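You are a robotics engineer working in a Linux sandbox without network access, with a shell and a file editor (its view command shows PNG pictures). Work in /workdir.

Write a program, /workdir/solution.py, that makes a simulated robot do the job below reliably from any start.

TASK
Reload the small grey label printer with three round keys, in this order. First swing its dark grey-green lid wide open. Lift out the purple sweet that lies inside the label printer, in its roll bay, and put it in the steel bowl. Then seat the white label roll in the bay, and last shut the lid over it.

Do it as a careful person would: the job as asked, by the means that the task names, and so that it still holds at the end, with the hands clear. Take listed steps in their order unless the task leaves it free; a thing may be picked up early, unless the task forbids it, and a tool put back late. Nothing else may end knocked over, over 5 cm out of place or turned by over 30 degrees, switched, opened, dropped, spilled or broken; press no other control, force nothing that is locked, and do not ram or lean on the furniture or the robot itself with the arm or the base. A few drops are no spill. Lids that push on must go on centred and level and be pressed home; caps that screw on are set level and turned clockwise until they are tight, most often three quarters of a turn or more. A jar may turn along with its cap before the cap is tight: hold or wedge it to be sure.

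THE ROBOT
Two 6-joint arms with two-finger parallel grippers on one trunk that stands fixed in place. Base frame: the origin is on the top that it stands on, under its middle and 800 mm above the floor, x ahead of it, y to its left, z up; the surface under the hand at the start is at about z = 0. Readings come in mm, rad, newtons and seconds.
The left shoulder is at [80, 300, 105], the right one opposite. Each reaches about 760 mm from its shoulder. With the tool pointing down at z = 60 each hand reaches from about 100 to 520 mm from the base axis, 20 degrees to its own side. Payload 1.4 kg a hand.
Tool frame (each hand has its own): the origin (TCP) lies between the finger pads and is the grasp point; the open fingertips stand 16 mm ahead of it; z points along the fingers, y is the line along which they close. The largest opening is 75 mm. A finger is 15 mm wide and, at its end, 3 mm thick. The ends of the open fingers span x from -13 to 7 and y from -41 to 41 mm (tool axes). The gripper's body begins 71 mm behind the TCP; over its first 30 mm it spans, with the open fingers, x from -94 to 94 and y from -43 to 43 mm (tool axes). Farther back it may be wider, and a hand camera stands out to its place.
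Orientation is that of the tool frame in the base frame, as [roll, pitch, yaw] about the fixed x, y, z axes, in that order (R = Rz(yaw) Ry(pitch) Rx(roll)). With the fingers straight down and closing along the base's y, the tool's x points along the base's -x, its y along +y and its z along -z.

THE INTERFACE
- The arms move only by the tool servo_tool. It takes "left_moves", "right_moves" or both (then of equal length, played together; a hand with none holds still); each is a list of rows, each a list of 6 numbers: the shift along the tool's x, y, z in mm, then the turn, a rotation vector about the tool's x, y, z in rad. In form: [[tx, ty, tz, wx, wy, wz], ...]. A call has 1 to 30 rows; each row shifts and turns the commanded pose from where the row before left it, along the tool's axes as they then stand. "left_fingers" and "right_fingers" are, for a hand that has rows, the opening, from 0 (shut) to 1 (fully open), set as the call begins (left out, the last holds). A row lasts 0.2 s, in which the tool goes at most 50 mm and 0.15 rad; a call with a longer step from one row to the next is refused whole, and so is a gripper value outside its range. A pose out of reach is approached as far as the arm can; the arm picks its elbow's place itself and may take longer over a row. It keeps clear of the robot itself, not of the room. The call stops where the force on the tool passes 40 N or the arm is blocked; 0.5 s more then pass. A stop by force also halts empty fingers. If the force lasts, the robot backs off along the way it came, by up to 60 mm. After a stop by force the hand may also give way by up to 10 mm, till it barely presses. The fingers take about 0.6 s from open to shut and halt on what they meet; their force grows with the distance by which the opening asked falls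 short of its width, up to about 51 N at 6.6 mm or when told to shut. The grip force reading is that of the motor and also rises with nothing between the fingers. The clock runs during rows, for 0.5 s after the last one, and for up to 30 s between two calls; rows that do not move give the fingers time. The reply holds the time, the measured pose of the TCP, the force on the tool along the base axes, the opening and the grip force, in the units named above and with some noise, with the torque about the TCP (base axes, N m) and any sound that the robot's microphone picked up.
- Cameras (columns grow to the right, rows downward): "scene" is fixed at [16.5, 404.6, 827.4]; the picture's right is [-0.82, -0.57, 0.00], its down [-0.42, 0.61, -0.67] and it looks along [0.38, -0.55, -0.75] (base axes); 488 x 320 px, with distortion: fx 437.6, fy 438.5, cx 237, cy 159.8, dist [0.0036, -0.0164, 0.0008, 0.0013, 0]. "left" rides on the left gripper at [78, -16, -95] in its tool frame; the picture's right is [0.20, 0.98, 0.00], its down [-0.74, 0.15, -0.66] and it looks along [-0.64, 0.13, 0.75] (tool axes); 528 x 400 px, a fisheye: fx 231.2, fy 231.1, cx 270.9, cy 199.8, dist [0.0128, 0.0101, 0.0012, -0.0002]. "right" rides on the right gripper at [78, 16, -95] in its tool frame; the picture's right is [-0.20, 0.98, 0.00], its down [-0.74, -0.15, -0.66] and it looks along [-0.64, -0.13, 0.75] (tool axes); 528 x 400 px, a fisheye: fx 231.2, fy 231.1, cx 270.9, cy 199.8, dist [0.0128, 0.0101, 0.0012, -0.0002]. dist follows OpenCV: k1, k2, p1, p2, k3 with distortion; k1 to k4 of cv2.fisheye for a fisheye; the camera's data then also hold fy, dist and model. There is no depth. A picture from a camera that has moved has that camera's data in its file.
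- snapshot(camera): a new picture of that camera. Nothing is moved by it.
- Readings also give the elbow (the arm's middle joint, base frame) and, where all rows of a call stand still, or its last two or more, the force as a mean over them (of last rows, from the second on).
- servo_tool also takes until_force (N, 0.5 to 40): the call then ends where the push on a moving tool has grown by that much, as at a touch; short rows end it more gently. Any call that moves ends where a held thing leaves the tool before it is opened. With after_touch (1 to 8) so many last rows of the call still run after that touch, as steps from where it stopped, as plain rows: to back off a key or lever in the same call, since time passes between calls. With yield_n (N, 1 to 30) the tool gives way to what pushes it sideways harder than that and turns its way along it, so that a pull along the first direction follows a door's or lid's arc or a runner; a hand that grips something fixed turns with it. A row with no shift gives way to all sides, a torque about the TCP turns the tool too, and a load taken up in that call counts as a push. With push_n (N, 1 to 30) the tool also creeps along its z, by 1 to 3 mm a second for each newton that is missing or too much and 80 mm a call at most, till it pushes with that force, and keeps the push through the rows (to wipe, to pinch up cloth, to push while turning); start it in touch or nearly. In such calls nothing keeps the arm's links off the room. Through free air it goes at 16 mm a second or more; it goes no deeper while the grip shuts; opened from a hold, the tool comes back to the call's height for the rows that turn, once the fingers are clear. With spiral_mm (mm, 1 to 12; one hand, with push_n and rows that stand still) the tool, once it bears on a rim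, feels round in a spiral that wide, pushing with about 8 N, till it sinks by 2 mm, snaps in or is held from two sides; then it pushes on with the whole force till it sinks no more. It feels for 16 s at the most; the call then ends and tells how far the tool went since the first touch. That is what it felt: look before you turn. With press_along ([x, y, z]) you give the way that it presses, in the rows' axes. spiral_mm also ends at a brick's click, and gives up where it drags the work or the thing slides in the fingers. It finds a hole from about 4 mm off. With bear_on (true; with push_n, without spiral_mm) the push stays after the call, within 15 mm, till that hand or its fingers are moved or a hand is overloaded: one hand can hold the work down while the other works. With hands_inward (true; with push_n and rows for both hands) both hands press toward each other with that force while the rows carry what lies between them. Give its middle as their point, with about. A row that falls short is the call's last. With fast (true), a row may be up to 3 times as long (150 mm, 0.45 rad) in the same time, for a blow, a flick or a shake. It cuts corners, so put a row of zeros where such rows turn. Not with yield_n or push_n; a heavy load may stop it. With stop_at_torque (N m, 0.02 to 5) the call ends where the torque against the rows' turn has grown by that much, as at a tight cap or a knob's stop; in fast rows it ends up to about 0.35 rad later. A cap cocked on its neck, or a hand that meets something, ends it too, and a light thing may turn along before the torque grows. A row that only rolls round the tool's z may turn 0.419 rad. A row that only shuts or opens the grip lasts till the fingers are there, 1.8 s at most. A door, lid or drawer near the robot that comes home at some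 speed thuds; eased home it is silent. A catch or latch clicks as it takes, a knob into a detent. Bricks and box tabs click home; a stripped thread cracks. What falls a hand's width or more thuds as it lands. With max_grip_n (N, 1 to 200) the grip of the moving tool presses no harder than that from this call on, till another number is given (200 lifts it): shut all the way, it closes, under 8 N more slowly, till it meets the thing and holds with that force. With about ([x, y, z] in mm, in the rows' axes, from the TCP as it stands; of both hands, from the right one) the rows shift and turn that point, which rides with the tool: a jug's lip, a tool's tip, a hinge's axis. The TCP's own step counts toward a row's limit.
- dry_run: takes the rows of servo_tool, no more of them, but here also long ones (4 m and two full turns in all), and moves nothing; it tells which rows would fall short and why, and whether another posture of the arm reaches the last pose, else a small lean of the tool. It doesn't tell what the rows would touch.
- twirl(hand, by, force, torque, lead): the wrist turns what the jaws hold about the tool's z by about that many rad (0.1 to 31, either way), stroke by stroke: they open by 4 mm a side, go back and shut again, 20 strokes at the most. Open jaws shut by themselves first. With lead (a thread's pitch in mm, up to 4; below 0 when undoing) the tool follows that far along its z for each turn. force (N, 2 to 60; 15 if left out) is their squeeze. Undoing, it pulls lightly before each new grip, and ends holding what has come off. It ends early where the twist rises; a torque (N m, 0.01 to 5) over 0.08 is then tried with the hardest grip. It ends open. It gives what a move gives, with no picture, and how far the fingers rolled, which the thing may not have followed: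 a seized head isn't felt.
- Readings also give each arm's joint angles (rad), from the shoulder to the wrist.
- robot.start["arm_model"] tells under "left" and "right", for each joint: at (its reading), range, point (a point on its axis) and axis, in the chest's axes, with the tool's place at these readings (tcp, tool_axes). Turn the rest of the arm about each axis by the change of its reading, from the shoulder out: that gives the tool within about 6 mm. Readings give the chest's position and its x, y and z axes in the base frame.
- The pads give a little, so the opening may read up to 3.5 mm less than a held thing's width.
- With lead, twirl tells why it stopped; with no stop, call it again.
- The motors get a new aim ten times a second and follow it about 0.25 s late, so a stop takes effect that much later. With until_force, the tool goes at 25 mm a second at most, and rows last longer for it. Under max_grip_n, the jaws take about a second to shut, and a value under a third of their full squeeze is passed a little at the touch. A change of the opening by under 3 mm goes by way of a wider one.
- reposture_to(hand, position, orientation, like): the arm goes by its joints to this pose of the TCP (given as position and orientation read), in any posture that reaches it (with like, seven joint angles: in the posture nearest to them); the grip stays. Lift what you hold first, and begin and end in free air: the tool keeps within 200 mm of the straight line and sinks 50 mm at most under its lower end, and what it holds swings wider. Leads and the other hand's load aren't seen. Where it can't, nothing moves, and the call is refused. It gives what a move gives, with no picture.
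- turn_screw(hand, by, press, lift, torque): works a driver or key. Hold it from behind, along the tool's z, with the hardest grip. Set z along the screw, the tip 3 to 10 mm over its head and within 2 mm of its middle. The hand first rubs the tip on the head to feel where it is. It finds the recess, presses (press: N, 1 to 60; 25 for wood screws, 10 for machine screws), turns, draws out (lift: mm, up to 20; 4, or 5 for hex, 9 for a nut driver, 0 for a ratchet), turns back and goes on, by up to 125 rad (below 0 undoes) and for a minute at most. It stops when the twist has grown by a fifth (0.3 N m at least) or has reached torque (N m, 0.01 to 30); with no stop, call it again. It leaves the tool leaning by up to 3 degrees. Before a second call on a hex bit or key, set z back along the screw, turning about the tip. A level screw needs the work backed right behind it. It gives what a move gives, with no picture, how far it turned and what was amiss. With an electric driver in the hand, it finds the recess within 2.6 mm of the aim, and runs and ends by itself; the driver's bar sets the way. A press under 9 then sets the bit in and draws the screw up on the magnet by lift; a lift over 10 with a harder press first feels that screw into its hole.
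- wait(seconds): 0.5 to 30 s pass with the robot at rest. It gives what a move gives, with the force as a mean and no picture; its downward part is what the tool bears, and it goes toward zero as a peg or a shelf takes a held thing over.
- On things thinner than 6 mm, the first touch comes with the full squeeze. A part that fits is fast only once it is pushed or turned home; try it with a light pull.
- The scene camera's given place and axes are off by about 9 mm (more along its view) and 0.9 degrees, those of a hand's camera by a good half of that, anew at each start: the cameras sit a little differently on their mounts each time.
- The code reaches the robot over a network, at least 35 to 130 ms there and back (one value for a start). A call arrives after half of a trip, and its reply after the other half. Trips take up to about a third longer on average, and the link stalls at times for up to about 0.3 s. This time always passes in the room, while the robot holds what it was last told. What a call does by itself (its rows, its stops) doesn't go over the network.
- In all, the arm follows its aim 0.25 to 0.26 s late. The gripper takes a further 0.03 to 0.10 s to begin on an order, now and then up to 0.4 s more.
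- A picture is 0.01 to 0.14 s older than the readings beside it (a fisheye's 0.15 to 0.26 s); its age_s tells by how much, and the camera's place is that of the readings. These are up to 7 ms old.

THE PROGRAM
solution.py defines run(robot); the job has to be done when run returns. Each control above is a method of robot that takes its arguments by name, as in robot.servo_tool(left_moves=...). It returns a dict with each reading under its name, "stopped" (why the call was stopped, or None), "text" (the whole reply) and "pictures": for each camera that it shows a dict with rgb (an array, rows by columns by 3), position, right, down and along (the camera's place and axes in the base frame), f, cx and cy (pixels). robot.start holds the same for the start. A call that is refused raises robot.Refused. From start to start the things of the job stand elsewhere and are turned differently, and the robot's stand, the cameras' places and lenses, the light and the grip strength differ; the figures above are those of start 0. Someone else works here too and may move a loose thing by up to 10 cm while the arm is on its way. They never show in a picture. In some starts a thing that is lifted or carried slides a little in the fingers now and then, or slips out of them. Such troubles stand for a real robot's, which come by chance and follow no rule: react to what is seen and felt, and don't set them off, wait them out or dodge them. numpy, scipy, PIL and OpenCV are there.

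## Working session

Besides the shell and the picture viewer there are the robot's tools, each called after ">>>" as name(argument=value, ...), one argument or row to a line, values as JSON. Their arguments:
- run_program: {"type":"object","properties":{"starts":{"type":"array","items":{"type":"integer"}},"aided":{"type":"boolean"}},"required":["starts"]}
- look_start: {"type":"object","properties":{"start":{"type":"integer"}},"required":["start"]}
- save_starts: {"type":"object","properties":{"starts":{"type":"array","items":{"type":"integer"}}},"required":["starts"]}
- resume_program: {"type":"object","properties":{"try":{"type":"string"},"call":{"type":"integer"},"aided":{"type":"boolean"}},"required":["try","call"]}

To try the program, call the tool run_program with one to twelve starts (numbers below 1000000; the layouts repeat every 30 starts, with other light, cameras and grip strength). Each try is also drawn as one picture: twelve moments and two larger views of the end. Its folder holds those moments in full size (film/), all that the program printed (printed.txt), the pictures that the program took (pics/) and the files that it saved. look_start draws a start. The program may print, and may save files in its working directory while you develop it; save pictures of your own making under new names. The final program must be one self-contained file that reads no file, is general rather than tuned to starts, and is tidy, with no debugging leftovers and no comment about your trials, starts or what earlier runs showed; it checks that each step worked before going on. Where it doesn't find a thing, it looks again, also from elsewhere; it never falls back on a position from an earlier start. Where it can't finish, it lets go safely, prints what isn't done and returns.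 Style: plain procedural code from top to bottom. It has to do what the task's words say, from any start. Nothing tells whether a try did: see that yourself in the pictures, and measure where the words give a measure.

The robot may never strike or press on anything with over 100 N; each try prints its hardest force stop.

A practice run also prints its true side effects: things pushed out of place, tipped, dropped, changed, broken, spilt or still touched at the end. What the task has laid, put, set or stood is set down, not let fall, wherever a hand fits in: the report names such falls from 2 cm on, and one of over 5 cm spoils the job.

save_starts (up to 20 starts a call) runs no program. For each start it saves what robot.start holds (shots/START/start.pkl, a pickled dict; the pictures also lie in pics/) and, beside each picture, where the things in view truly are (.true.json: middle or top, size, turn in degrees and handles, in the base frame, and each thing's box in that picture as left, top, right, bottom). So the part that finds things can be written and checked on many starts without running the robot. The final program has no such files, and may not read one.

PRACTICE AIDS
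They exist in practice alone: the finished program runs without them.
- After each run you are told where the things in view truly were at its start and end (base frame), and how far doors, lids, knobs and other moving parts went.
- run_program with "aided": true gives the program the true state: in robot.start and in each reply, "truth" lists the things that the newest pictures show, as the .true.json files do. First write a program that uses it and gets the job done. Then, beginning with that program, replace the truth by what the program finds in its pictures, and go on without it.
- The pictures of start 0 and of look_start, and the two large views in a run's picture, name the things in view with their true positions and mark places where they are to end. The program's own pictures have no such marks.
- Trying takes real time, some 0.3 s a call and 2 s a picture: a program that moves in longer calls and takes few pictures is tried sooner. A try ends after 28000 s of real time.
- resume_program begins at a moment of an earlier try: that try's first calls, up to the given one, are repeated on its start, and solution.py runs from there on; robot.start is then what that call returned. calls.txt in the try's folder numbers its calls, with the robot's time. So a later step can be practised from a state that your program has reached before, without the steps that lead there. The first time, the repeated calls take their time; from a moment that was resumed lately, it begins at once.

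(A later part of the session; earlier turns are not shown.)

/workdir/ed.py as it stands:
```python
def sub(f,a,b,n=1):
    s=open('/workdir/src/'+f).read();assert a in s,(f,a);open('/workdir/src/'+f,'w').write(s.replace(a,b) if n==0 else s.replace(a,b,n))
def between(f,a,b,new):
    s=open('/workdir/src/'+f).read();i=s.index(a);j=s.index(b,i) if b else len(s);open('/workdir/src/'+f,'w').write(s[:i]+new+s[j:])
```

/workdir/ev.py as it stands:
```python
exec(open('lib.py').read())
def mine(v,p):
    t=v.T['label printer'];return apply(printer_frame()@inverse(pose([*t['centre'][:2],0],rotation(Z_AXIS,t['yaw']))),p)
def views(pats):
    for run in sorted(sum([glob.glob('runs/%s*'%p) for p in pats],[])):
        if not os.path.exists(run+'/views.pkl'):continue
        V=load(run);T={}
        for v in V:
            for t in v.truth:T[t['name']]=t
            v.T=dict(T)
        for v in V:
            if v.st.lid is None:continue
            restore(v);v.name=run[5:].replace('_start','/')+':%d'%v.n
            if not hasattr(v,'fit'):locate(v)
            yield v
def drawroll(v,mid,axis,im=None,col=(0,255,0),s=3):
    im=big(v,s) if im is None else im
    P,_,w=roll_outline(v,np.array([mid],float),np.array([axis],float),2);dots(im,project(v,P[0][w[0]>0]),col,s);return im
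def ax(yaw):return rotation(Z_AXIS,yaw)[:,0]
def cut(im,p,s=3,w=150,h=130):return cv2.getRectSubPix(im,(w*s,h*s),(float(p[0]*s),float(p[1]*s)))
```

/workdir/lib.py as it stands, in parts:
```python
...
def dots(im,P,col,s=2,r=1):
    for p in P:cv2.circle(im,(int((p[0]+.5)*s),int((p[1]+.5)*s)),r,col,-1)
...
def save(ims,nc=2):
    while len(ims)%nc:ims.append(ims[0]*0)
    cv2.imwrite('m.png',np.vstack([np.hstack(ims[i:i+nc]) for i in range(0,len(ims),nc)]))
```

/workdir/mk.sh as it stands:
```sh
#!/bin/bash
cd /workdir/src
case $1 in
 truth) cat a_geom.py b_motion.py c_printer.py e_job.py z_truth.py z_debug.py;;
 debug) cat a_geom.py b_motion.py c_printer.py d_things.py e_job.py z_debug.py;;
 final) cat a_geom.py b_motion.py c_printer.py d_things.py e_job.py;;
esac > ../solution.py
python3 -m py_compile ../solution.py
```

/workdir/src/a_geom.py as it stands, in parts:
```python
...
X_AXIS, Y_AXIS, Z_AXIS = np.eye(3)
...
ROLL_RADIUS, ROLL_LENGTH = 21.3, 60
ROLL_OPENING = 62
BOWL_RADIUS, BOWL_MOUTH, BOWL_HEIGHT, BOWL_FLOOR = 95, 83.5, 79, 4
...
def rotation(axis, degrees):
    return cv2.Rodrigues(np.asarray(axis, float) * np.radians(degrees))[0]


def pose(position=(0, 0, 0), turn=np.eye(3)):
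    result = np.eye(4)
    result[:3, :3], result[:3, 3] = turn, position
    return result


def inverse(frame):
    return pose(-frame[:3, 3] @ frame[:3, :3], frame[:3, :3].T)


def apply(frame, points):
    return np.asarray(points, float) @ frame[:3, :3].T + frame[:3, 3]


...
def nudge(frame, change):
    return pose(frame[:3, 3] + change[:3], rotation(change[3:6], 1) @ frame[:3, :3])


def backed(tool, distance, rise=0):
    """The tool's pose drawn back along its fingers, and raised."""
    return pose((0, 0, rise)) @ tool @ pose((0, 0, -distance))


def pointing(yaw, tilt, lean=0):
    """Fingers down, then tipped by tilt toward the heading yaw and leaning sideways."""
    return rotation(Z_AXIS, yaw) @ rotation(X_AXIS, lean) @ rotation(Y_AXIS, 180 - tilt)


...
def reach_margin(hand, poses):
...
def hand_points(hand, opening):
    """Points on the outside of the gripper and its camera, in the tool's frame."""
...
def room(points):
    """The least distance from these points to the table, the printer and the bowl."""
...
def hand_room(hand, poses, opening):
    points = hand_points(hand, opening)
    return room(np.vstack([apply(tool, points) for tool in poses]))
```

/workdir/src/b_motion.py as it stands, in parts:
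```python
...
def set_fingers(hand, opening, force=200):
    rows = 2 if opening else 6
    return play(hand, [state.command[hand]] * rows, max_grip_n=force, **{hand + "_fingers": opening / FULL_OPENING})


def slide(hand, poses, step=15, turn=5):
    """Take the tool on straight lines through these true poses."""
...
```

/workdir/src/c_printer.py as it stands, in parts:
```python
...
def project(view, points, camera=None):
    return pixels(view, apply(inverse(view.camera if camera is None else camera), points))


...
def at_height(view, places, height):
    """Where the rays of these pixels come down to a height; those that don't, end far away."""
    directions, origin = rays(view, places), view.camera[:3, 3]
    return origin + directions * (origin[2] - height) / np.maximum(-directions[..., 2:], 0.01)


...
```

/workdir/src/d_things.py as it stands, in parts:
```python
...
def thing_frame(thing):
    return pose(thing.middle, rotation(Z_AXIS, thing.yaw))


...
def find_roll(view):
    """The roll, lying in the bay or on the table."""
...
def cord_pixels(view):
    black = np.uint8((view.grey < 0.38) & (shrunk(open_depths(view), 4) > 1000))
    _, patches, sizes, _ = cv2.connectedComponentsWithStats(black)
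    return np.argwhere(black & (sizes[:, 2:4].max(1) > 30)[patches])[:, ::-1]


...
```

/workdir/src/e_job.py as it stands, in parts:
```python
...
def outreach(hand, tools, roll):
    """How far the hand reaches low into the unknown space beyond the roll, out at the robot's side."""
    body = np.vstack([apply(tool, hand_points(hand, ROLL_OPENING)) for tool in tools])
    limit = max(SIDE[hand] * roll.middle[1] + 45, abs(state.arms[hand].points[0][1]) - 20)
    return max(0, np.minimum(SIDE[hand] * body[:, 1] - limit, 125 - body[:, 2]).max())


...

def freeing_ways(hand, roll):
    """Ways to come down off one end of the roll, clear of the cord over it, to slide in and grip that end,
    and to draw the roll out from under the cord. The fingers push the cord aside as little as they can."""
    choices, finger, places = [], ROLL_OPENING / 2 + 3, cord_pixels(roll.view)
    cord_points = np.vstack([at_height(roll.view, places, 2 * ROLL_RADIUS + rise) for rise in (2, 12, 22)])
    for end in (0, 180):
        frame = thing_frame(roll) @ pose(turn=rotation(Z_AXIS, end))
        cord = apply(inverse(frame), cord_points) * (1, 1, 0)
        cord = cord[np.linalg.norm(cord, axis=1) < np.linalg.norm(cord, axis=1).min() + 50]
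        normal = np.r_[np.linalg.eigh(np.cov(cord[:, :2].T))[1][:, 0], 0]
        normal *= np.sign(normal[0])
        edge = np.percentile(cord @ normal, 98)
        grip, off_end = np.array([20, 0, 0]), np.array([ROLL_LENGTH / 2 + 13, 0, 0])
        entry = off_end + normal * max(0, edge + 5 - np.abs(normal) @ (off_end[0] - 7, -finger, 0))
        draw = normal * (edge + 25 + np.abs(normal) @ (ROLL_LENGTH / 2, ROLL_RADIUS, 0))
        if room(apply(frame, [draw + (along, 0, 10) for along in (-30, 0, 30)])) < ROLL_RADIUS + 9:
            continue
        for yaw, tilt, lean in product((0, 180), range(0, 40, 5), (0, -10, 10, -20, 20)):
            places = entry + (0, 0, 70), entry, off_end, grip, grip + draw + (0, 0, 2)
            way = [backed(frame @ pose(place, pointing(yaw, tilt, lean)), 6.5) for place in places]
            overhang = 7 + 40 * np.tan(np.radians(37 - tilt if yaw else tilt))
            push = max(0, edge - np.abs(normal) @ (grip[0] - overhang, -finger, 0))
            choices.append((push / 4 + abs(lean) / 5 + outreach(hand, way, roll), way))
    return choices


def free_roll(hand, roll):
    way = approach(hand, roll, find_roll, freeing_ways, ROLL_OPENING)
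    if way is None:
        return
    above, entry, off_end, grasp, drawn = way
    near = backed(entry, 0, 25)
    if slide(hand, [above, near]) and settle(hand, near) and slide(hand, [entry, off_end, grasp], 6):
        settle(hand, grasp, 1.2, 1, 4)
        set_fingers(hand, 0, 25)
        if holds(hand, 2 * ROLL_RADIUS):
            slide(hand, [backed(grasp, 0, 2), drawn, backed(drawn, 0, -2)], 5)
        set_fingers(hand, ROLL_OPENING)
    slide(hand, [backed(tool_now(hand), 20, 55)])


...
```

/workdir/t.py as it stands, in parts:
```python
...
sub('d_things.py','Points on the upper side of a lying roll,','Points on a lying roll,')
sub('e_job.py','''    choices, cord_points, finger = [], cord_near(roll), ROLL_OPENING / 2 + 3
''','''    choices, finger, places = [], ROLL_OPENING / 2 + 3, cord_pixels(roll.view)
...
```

View /workdir/m.png

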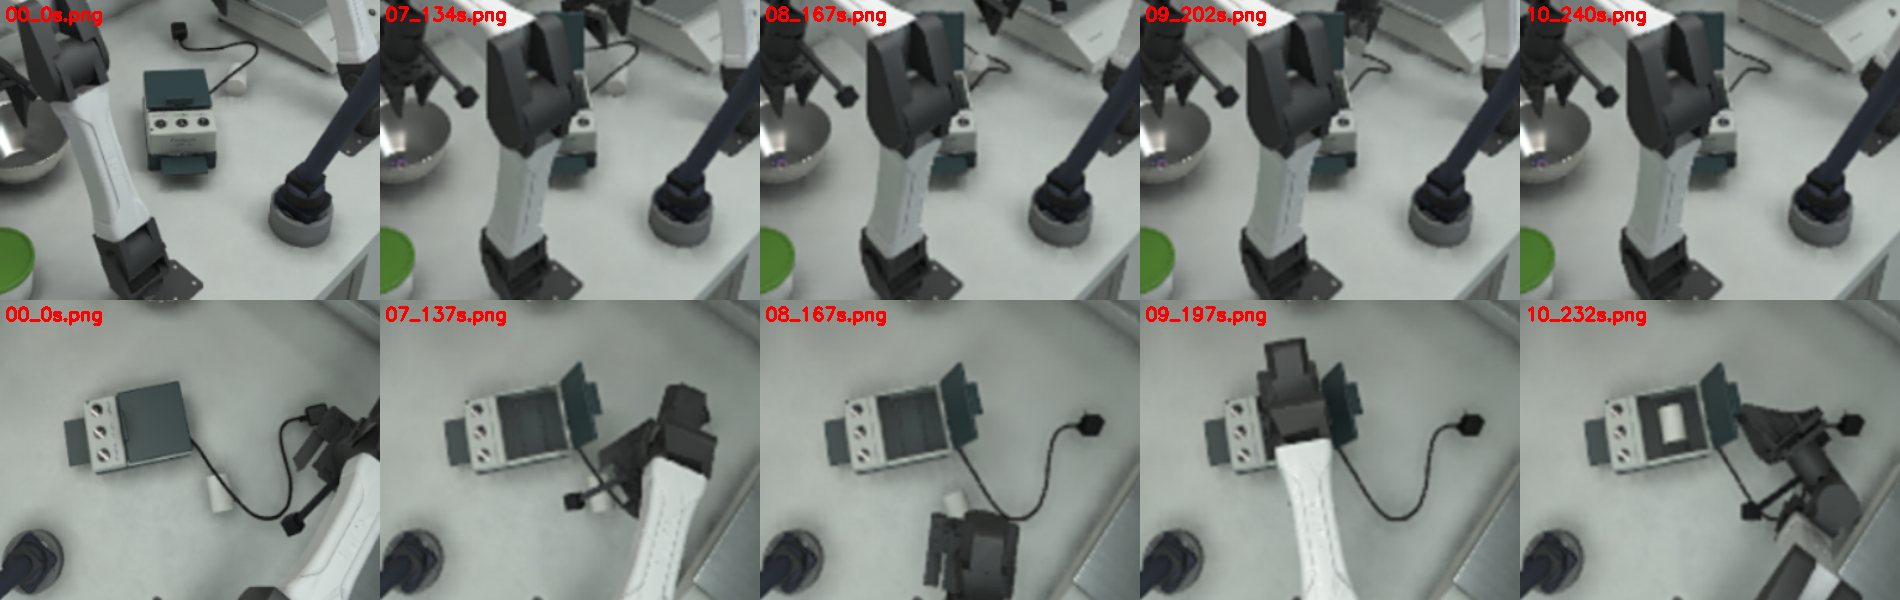

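```bash
cd /workdir; cat > t5.py <<'E'
exec(open('ev.py').read())
ims=[]
def plan_view(v,mid,z,half=130,s=3):
    g=np.stack(np.meshgrid(np.arange(-half,half,1/s),np.arange(-half,half,1/s)),-1)
    P=np.dstack([mid[0]-g[...,1],mid[1]-g[...,0],np.full(g.shape[:2],z)])
    uv=project(v,P).astype(np.float32)
    im=cv2.remap(((v.rgb[...,::-1]/255.)**.7*255).astype(np.uint8),uv[...,0],uv[...,1],cv2.INTER_CUBIC)
    return im,(lambda p:np.c_[(half+mid[1]-p[:,1])*s,(half+mid[0]-p[:,0])*s])
for v in views(['015']):
    if 'free_roll' in v.by:
        roll=find_roll(v);ranked=[]
        for cost,way in freeing_ways(v.hand,roll):
            between = [nudge(end, gap(start, end) / 3) for start, end in zip(way, way[1:])]
            sp=hand_room(v.hand,way+between,ROLL_OPENING)
            if sp>1:ranked.append((cost-min(sp,12),len(ranked),sp,cost,way))
        for c,_,sp,cost,way in sorted(ranked):
            if reach_margin(v.hand,way)>.04:break
        im,f=plan_view(v,roll.middle,52,100)
        dots(im,f(apply(thing_frame(roll),[(x,y,0) for x in range(-30,31,2) for y in (-21,21)]+[(x,y,0) for x in (-30,30) for y in range(-21,22,2)])),(0,255,0),1)
        for t,col,op in zip(way[1:],((255,0,0),(255,255,0),(0,0,255),(255,0,255)),(62,62,62,43)):
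            P=apply(t,hand_points(v.hand,op));P=P[(P[:,2]>35)&(P[:,2]<72)];dots(im,f(P),col,1,3)
        g=way[3];txt='%s tilt %.0f lean %.0f cost %.1f'%(v.name,np.degrees(np.arcsin(g[2,0])),np.degrees(g[2,1]),cost);cv2.putText(im,txt,(5,20),0,.6,(0,0,255),2);ims.append(im)
save(ims,2)
E
OMP_NUM_THREADS=1 python3 t5.py
```

```text
(no output)
```

View /workdir/m.png

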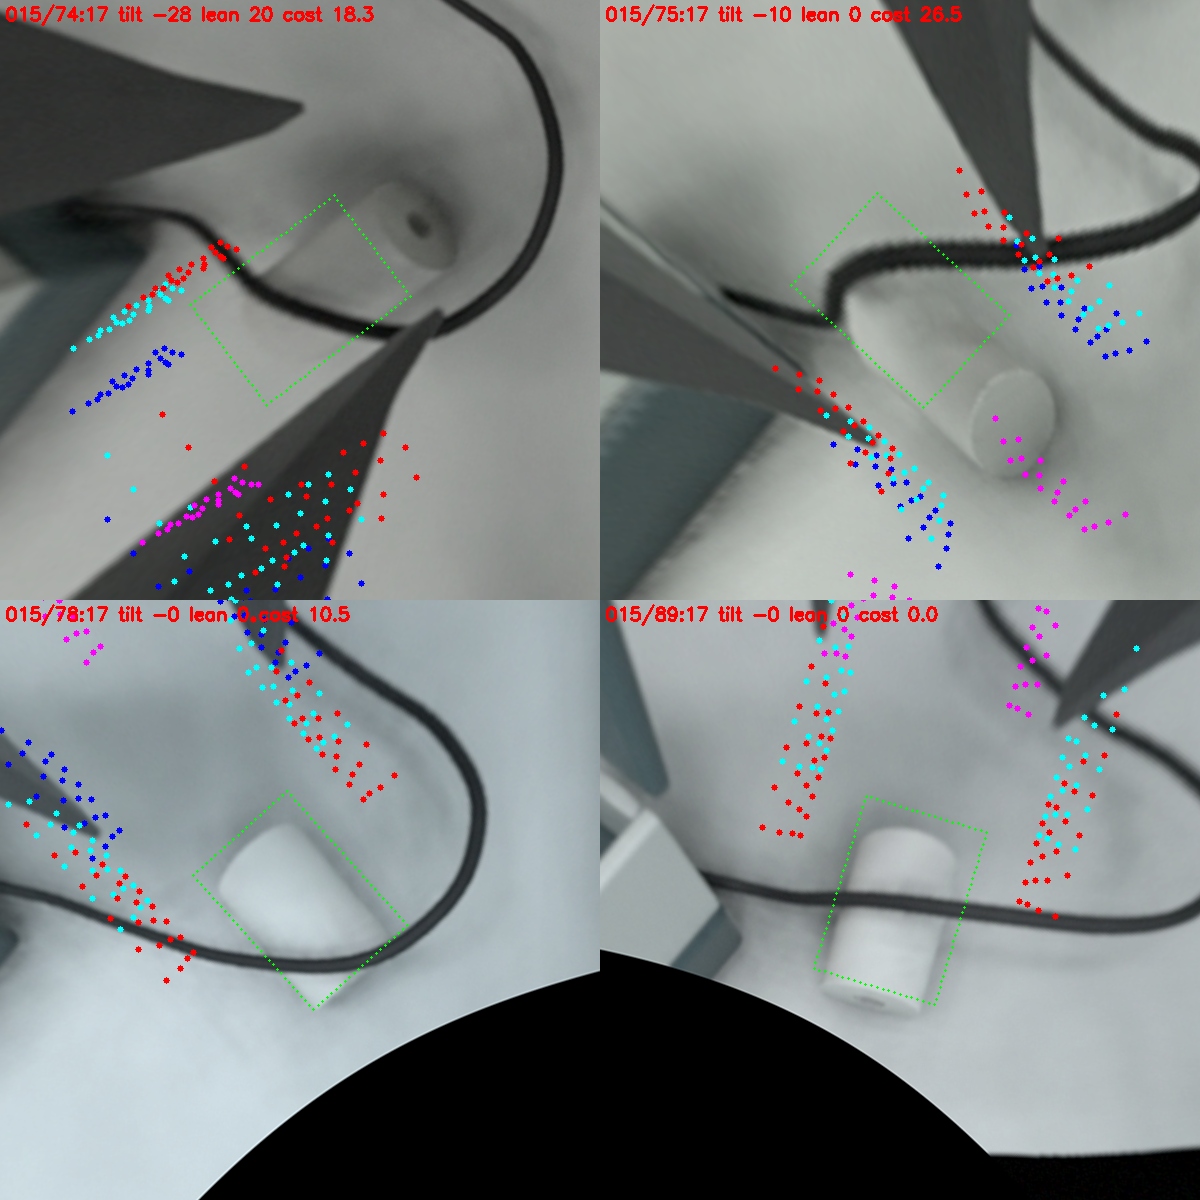

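```bash
cd /workdir; python3 - <<'E'
exec(open('ed.py').read())
sub('a_geom.py','ROLL_OPENING = 62','ROLL_OPENING, FREEING_OPENING = 62, 52')
between('e_job.py','def freeing_ways','def free_roll','''def freeing_ways(hand, roll):
    """Ways to come down off one end of the roll, clear of the cord over it, to slide in and grip that end,
    and to draw the roll out from under the cord. The fingers push the cord aside as little as they can."""
    choices, body, places = [], hand_points(hand, FREEING_OPENING), cord_pixels(roll.view)
    cord_points = np.vstack([at_height(roll.view, places, 2 * ROLL_RADIUS + rise) for rise in (2, 12, 22)])
    grip, off_end = X_AXIS * (ROLL_LENGTH / 2 - 6), X_AXIS * (ROLL_LENGTH / 2 + 13)
    for end in (0, 180):
        frame = thing_frame(roll) @ pose(turn=rotation(Z_AXIS, end))
        cord = apply(inverse(frame), cord_points) * (1, 1, 0)
        cord = cord[np.linalg.norm(cord, axis=1) < np.linalg.norm(cord, axis=1).min() + 50]
        normal = np.r_[np.linalg.eigh(np.cov(cord[:, :2].T))[1][:, 0], 0]
        normal *= np.sign(normal[0])
        edge = np.percentile(cord @ normal, 98)
        draw = normal * (edge + 25 + np.abs(normal) @ (ROLL_LENGTH / 2, ROLL_RADIUS, 0))
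        if room(apply(frame, [draw + (along, 0, 10) for along in (-30, 0, 30)])) < ROLL_RADIUS + 9:
            continue
        for yaw, tilt, lean in product((0, 180), range(-10, 50, 5), range(-20, 21, 10)):
            tool = backed(pose(turn=pointing(yaw, tilt, lean)), 9.5)
            points = apply(tool, body)
            overlap = edge - (points[(points[:, 2] > 10) & (points[:, 2] < 50)] @ normal).min()
            entry = off_end + normal * max(0, overlap + 5 - normal @ off_end)
            stations = entry + (0, 0, 70), entry, off_end, grip, grip + draw + (0, 0, 2)
            way = [frame @ pose(station) @ tool for station in stations]
            choices.append((max(0, overlap - normal @ grip) + abs(lean) / 5 + outreach(hand, way, roll), way))
    return choices


''')
sub('e_job.py','freeing_ways, ROLL_OPENING)','freeing_ways, FREEING_OPENING)')
sub('e_job.py','''        set_fingers(hand, ROLL_OPENING)
    slide(hand, [backed(tool_now''','''        set_fingers(hand, FREEING_OPENING)
    slide(hand, [backed(tool_now''')
E
python3 - <<'E'
s=open('/workdir/t5.py').read()
s=s.replace("for v in views(['015']):\n    if 'free_roll' in v.by:","for v in views(['015']):\n    if v.n==16:").replace('ROLL_OPENING','FREEING_OPENING').replace('(62,62,62,43)','(52,52,52,43)')
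s=s.replace("cost %.1f'%(","cost %.1f room %.0f'%(").replace("np.degrees(g[2,1]),cost)","np.degrees(g[2,1]),cost,sp)")
open('/workdir/t5.py','w').write(s)
E
OMP_NUM_THREADS=1 python3 t5.py
```

```text
(no output)
```

View /workdir/m.png

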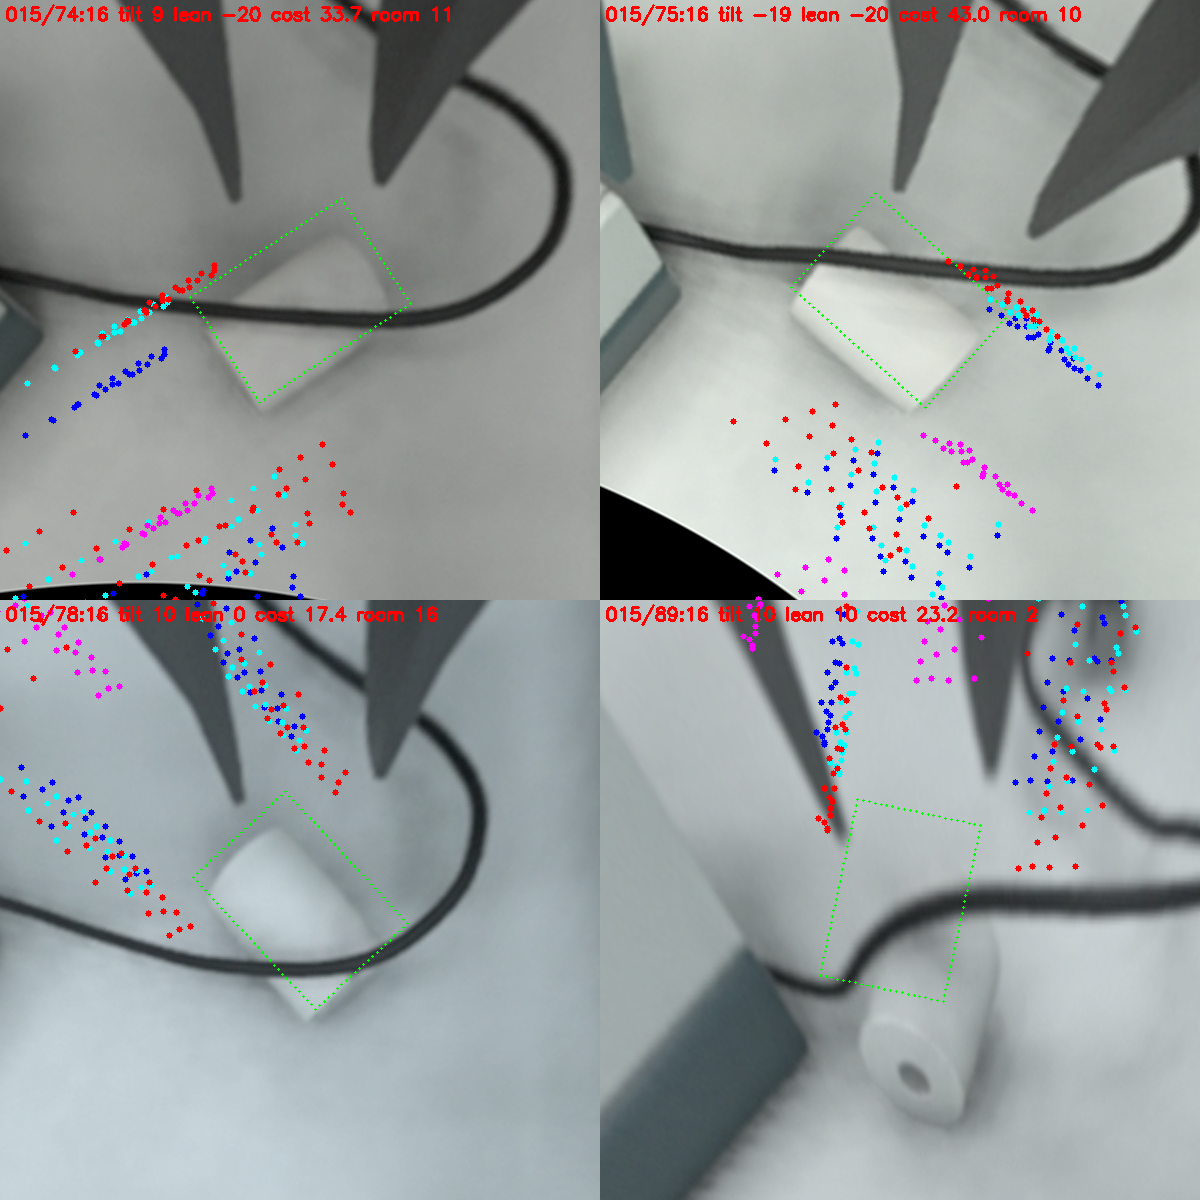

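```bash
cd /workdir; python3 - <<'E'
exec(open('ed.py').read())
sub('e_job.py','''            choices.append((max(0, overlap - normal @ grip) + abs(lean) / 5 + outreach(hand, way, roll), way))''','''            push = max(0, overlap - normal @ grip)
            choices.append((push / 2 + abs(lean) / 10 + outreach(hand, way, roll), way))''')
E
./mk.sh debug
```

```text
(no output)
```

>>> run_program(
  starts=[104,105,108,119],
  aided=true,
)

```text
start 104: the program ran to its end; ended at 294 s after 146 calls; force stops 0; side effects: none; picture: runs/020_start104/film.png
truly, at the start (base frame, mm): lid of the label printer middle [306.0, -22.0, 92.0], turned to -0.0 degrees (shut 0.0, open 105.0); steel mixing bowl middle [427.0, 256.0, 40.0], turned 4.0 degrees; label roll middle [311.0, -209.0, 21.0], turned -54.0 degrees; label printer cord middle [365.0, -219.0, 36.0]; purple tub lid middle [370.0, 430.0, 64.0], turned -90.0 degrees; label printer plug middle [518.0, -248.0, 21.0], turned -129.0 degrees; tub with the purple lid middle [370.0, 430.0, 33.0], turned -90.0 degrees; green tub lid middle [230.0, 430.0, 64.0], turned -90.0 degrees; tub with the green lid middle [230.0, 430.0, 33.0], turned -90.0 degrees; shop scale middle [370.0, -530.0, 210.0], turned -90.0 degrees; power key of the label printer middle [258.0, 68.0, 89.0], slid to -0.0 (shut 0.0, open 2.0); green sweets key of the label printer middle [234.0, 39.0, 89.0], slid to -0.0 (shut 0.0, open 2.0); sweet scoop middle [300.0, 565.0, 21.0], turned 2.0 degrees; label printer middle [267.0, 11.0, 44.0], turned -130.0 degrees; purple sweets key of the label printer middle [210.0, 9.0, 89.0], slid to -0.0 (shut 0.0, open 2.0); tub with the white lid middle [606.0, 320.0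, 463.0], turned -90.0 degrees
truly, at the end (base frame, mm): lid of the label printer middle [306.0, -22.0, 92.0], turned to -0.0 degrees (shut 0.0, open 105.0); purple sweet middle [422.0, 259.0, 10.0], turned -100.0 degrees; steel mixing bowl middle [427.0, 256.0, 40.0], turned 4.0 degrees; roll bay of the label printer top [305.0, -20.0, 39.0], turned -130.0 degrees; label printer cord middle [361.0, -222.0, 16.0]; purple tub lid middle [370.0, 430.0, 64.0], turned -90.0 degrees; green tub lid middle [230.0, 430.0, 64.0], turned -90.0 degrees; tub with the purple lid middle [370.0, 430.0, 33.0], turned -90.0 degrees; power key of the label printer middle [259.0, 68.0, 89.0], slid to -0.0 (shut 0.0, open 2.0); tub with the green lid middle [230.0, 430.0, 33.0], turned -90.0 degrees; label printer plug middle [513.0, -244.0, 20.0], turned -128.0 degrees; shop scale middle [370.0, -530.0, 210.0], turned -90.0 degrees; green sweets key of the label printer middle [234.0, 39.0, 89.0], slid to -0.0 (shut 0.0, open 2.0); purple sweets key of the label printer middle [210.0, 10.0, 89.0], slid to -0.0 (shut 0.0, open 2.0); label printer middle [268.0, 11.0, 44.0], turned -130.0 degrees; sweet scoop middle [300.0, 565.0, 21.0], turned 2.0 degrees
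truly, parts that move: lid of the label printer turns from 0 (shut) to 105 (open) degrees: -0 at the start, -0 to 103.2 on the way, -0 at the end; power key of the label printer slides from 0 (shut) to 2 (open) mm: -0 at the start, -0 to -0 on the way, -0 at the end; green sweets key of the label printer slides from 0 (shut) to 2 (open) mm: -0 at the start, -0 to -0 on the way, -0 at the end; purple sweets key of the label printer slides from 0 (shut) to 2 (open) mm: -0 at the start, -0 to -0 on the way, -0 at the end; shop scale tare button slides from 0 (shut) to 2 (open) mm: -0 at the start, -0 to -0 on the way, -0 at the end
Done: the sweet is in the bowl, the roll is seated and the lid is shut.

start 105: the program ran to its end; ended at 568 s after 260 calls; force stops 0; side effects: labeller was pushed out of place; picture: runs/020_start105/film.png
truly, at the start (base frame, mm): lid of the label printer middle [306.0, -22.0, 92.0], turned to -0.0 degrees (shut 0.0, open 105.0); steel mixing bowl middle [562.0, 164.0, 40.0], turned -131.0 degrees; label roll middle [296.0, -187.0, 21.0], turned 49.0 degrees; label printer cord middle [362.0, -216.0, 37.0]; purple tub lid middle [370.0, 430.0, 64.0], turned -90.0 degrees; label printer plug middle [518.0, -247.0, 21.0], turned -129.0 degrees; tub with the purple lid middle [370.0, 430.0, 33.0], turned -90.0 degrees; green tub lid middle [230.0, 430.0, 64.0], turned -90.0 degrees; shop scale middle [370.0, -530.0, 210.0], turned -90.0 degrees; tub with the green lid middle [230.0, 430.0, 33.0], turned -90.0 degrees; power key of the label printer middle [258.0, 68.0, 89.0], slid to -0.0 (shut 0.0, open 2.0); green sweets key of the label printer middle [234.0, 39.0, 89.0], slid to -0.0 (shut 0.0,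 open 2.0); sweet scoop middle [300.0, 565.0, 21.0], turned 2.0 degrees; label printer middle [267.0, 11.0, 44.0], turned -130.0 degrees; purple sweets key of the label printer middle [210.0, 9.0, 89.0], slid to -0.0 (shut 0.0, open 2.0); tongs middle [326.0, 690.0, 15.0], turned 0.0 degrees
truly, at the end (base frame, mm): lid of the label printer middle [303.0, -90.0, 92.0], turned to -0.0 degrees (shut 0.0, open 105.0); steel mixing bowl middle [562.0, 164.0, 40.0], turned -131.0 degrees; label roll middle [232.0, -262.0, 22.0], turned -125.0 degrees; roll bay of the label printer top [302.0, -89.0, 39.0], turned -146.0 degrees; label printer cord middle [281.0, -278.0, 30.0]; label printer plug middle [418.0, -310.0, 21.0], turned -144.0 degrees; purple tub lid middle [370.0, 430.0, 64.0], turned -90.0 degrees; shop scale middle [370.0, -530.0, 210.0], turned -90.0 degrees; label printer middle [275.0, -48.0, 44.0], turned -146.0 degrees; purple sweets key of the label printer middle [219.0, -34.0, 89.0], slid to -0.0 (shut 0.0, open 2.0); power key of the label printer middle [282.0, 9.0, 89.0], slid to -0.0 (shut 0.0, open 2.0); green sweets key of the label printer middle [251.0, -12.0, 89.0], slid to -0.0 (shut 0.0, open 2.0); shop scale tare button middle [226.0, -590.0, 64.0], slid to -0.0 (shut 0.0, open 2.0); glass storage jar middle [606.0, 140.0, 512.0], turned -90.0 degrees
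truly, parts that move: lid of the label printer turns from 0 (shut) to 105 (open) degrees: -0 at the start, -0 to 105 on the way, -0 at the end; power key of the label printer slides from 0 (shut) to 2 (open) mm: -0 at the start, -0 to -0 on the way, -0 at the end; green sweets key of the label printer slides from 0 (shut) to 2 (open) mm: -0 at the start, -0 to -0 on the way, -0 at the end; purple sweets key of the label printer slides from 0 (shut) to 2 (open) mm: -0 at the start, -0 to -0 on the way, -0 at the end; shop scale tare button slides from 0 (shut) to 2 (open) mm: -0 at the start, -0 to -0 on the way, -0 at the end
Stopped: the roll can't be seated. Not done: seat the roll; shut the lid.

start 108: the program ran to its end; ended at 278 s after 151 calls; force stops 0; side effects: none; picture: runs/020_start108/film.png
truly, at the start (base frame, mm): lid of the label printer middle [306.0, 28.0, 92.0], turned to -0.0 degrees (shut 0.0, open 105.0); steel mixing bowl middle [526.0, 263.0, 40.0], turned -105.0 degrees; label roll middle [317.0, -184.0, 21.0], turned 40.0 degrees; label printer cord middle [362.0, -170.0, 30.0]; label printer plug middle [518.0, -198.0, 21.0], turned -129.0 degrees; shop scale middle [370.0, -480.0, 210.0], turned -90.0 degrees; purple tub lid middle [370.0, 480.0, 64.0], turned -90.0 degrees; tub with the purple lid middle [370.0, 480.0, 33.0], turned -90.0 degrees; power key of the label printer middle [258.0, 118.0, 89.0], slid to -0.0 (shut 0.0, open 2.0); green tub lid middle [230.0, 480.0, 64.0], turned -90.0 degrees; green sweets key of the label printer middle [234.0, 89.0, 89.0], slid to -0.0 (shut 0.0, open 2.0); tub with the green lid middle [230.0, 480.0, 33.0], turned -90.0 degrees; label printer middle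 [267.0, 61.0, 44.0], turned -130.0 degrees; purple sweets key of the label printer middle [210.0, 59.0, 89.0], slid to -0.0 (shut 0.0, open 2.0); shop scale tare button middle [226.0, -540.0, 64.0], slid to -0.0 (shut 0.0, open 2.0); sweet scoop middle [300.0, 615.0, 21.0], turned 2.0 degrees
truly, at the end (base frame, mm): lid of the label printer middle [306.0, 27.0, 92.0], turned to -0.0 degrees (shut 0.0, open 105.0); purple sweet middle [528.0, 269.0, 10.0], turned -98.0 degrees; steel mixing bowl middle [526.0, 263.0, 40.0], turned -105.0 degrees; roll bay of the label printer top [305.0, 28.0, 39.0], turned -130.0 degrees; power key of the label printer middle [259.0, 117.0, 89.0], slid to -0.0 (shut 0.0, open 2.0); label printer cord middle [359.0, -172.0, 11.0]; purple tub lid middle [370.0, 480.0, 64.0], turned -90.0 degrees; shop scale middle [370.0, -480.0, 210.0], turned -90.0 degrees; green sweets key of the label printer middle [234.0, 88.0, 89.0], slid to -0.0 (shut 0.0, open 2.0); green tub lid middle [230.0, 480.0, 64.0], turned -90.0 degrees; tub with the purple lid middle [370.0, 480.0, 33.0], turned -90.0 degrees; label printer plug middle [514.0, -195.0, 20.0], turned -126.0 degrees; purple sweets key of the label printer middle [210.0, 59.0, 89.0], slid to -0.0 (shut 0.0, open 2.0); tub with the green lid middle [230.0, 480.0, 33.0], turned -90.0 degrees; label printer middle [268.0, 60.0, 44.0], turned -130.0 degrees; shop scale tare button middle [226.0, -540.0, 64.0], slid to -0.0 (shut 0.0, open 2.0)
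truly, parts that move: lid of the label printer turns from 0 (shut) to 105 (open) degrees: -0 at the start, -0 to 102.6 on the way, -0 at the end; power key of the label printer slides from 0 (shut) to 2 (open) mm: -0 at the start, -0 to -0 on the way, -0 at the end; green sweets key of the label printer slides from 0 (shut) to 2 (open) mm: -0 at the start, -0 to -0 on the way, -0 at the end; purple sweets key of the label printer slides from 0 (shut) to 2 (open) mm: -0 at the start, -0 to -0 on the way, -0 at the end; shop scale tare button slides from 0 (shut) to 2 (open) mm: -0 at the start, -0 to -0 on the way, -0 at the end
Done: the sweet is in the bowl, the roll is seated and the lid is shut.

start 119: the program ran to its end; ended at 290 s after 151 calls; force stops 0; side effects: none; picture: runs/020_start119/film.png
truly, at the start (base frame, mm): lid of the label printer middle [306.0, 28.0, 92.0], turned to -0.0 degrees (shut 0.0, open 105.0); steel mixing bowl middle [440.0, 250.0, 40.0], turned -90.0 degrees; label roll middle [309.0, -120.0, 21.0], turned 164.0 degrees; label printer cord middle [361.0, -166.0, 34.0]; label printer plug middle [517.0, -197.0, 21.0], turned -129.0 degrees; shop scale middle [370.0, -480.0, 210.0], turned -90.0 degrees; purple tub lid middle [370.0, 480.0, 64.0], turned -90.0 degrees; tub with the purple lid middle [370.0, 480.0, 33.0], turned -90.0 degrees; power key of the label printer middle [258.0, 118.0, 89.0], slid to -0.0 (shut 0.0, open 2.0); green tub lid middle [230.0, 480.0, 64.0], turned -90.0 degrees; green sweets key of the label printer middle [234.0, 89.0, 89.0], slid to -0.0 (shut 0.0, open 2.0); tub with the green lid middle [230.0, 480.0, 33.0], turned -90.0 degrees; label printer middle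 [267.0, 61.0, 44.0], turned -130.0 degrees; purple sweets key of the label printer middle [210.0, 59.0, 89.0], slid to -0.0 (shut 0.0, open 2.0); sweet scoop middle [300.0, 615.0, 21.0], turned 2.0 degrees; tub with the white lid middle [606.0, 370.0, 463.0], turned -90.0 degrees
truly, at the end (base frame, mm): lid of the label printer middle [306.0, 28.0, 92.0], turned to -0.0 degrees (shut 0.0, open 105.0); purple sweet middle [432.0, 249.0, 10.0], turned -97.0 degrees; steel mixing bowl middle [440.0, 250.0, 40.0], turned -90.0 degrees; roll bay of the label printer top [304.0, 29.0, 39.0], turned -130.0 degrees; label printer cord middle [361.0, -170.0, 22.0]; power key of the label printer middle [259.0, 117.0, 89.0], slid to -0.0 (shut 0.0, open 2.0); purple tub lid middle [370.0, 480.0, 64.0], turned -90.0 degrees; shop scale middle [370.0, -480.0, 210.0], turned -90.0 degrees; green sweets key of the label printer middle [234.0, 88.0, 89.0], slid to -0.0 (shut 0.0, open 2.0); green tub lid middle [230.0, 480.0, 64.0], turned -90.0 degrees; tub with the purple lid middle [370.0, 480.0, 33.0], turned -90.0 degrees; label printer plug middle [520.0, -198.0, 20.0], turned -126.0 degrees; purple sweets key of the label printer middle [210.0, 59.0, 89.0], slid to -0.0 (shut 0.0, open 2.0); tub with the green lid middle [230.0, 480.0, 33.0], turned -90.0 degrees; label printer middle [267.0, 60.0, 44.0], turned -130.0 degrees; shop scale tare button middle [226.0, -540.0, 64.0], slid to -0.0 (shut 0.0, open 2.0)
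truly, parts that move: lid of the label printer turns from 0 (shut) to 105 (open) degrees: -0 at the start, -0 to 102.8 on the way, -0 at the end; power key of the label printer slides from 0 (shut) to 2 (open) mm: -0 at the start, -0 to -0 on the way, -0 at the end; green sweets key of the label printer slides from 0 (shut) to 2 (open) mm: -0 at the start, -0 to -0 on the way, -0 at the end; purple sweets key of the label printer slides from 0 (shut) to 2 (open) mm: -0 at the start, -0 to -0 on the way, -0 at the end; shop scale tare button slides from 0 (shut) to 2 (open) mm: -0 at the start, -0 to -0 on the way, -0 at the end
Done: the sweet is in the bowl, the roll is seated and the lid is shut.
```

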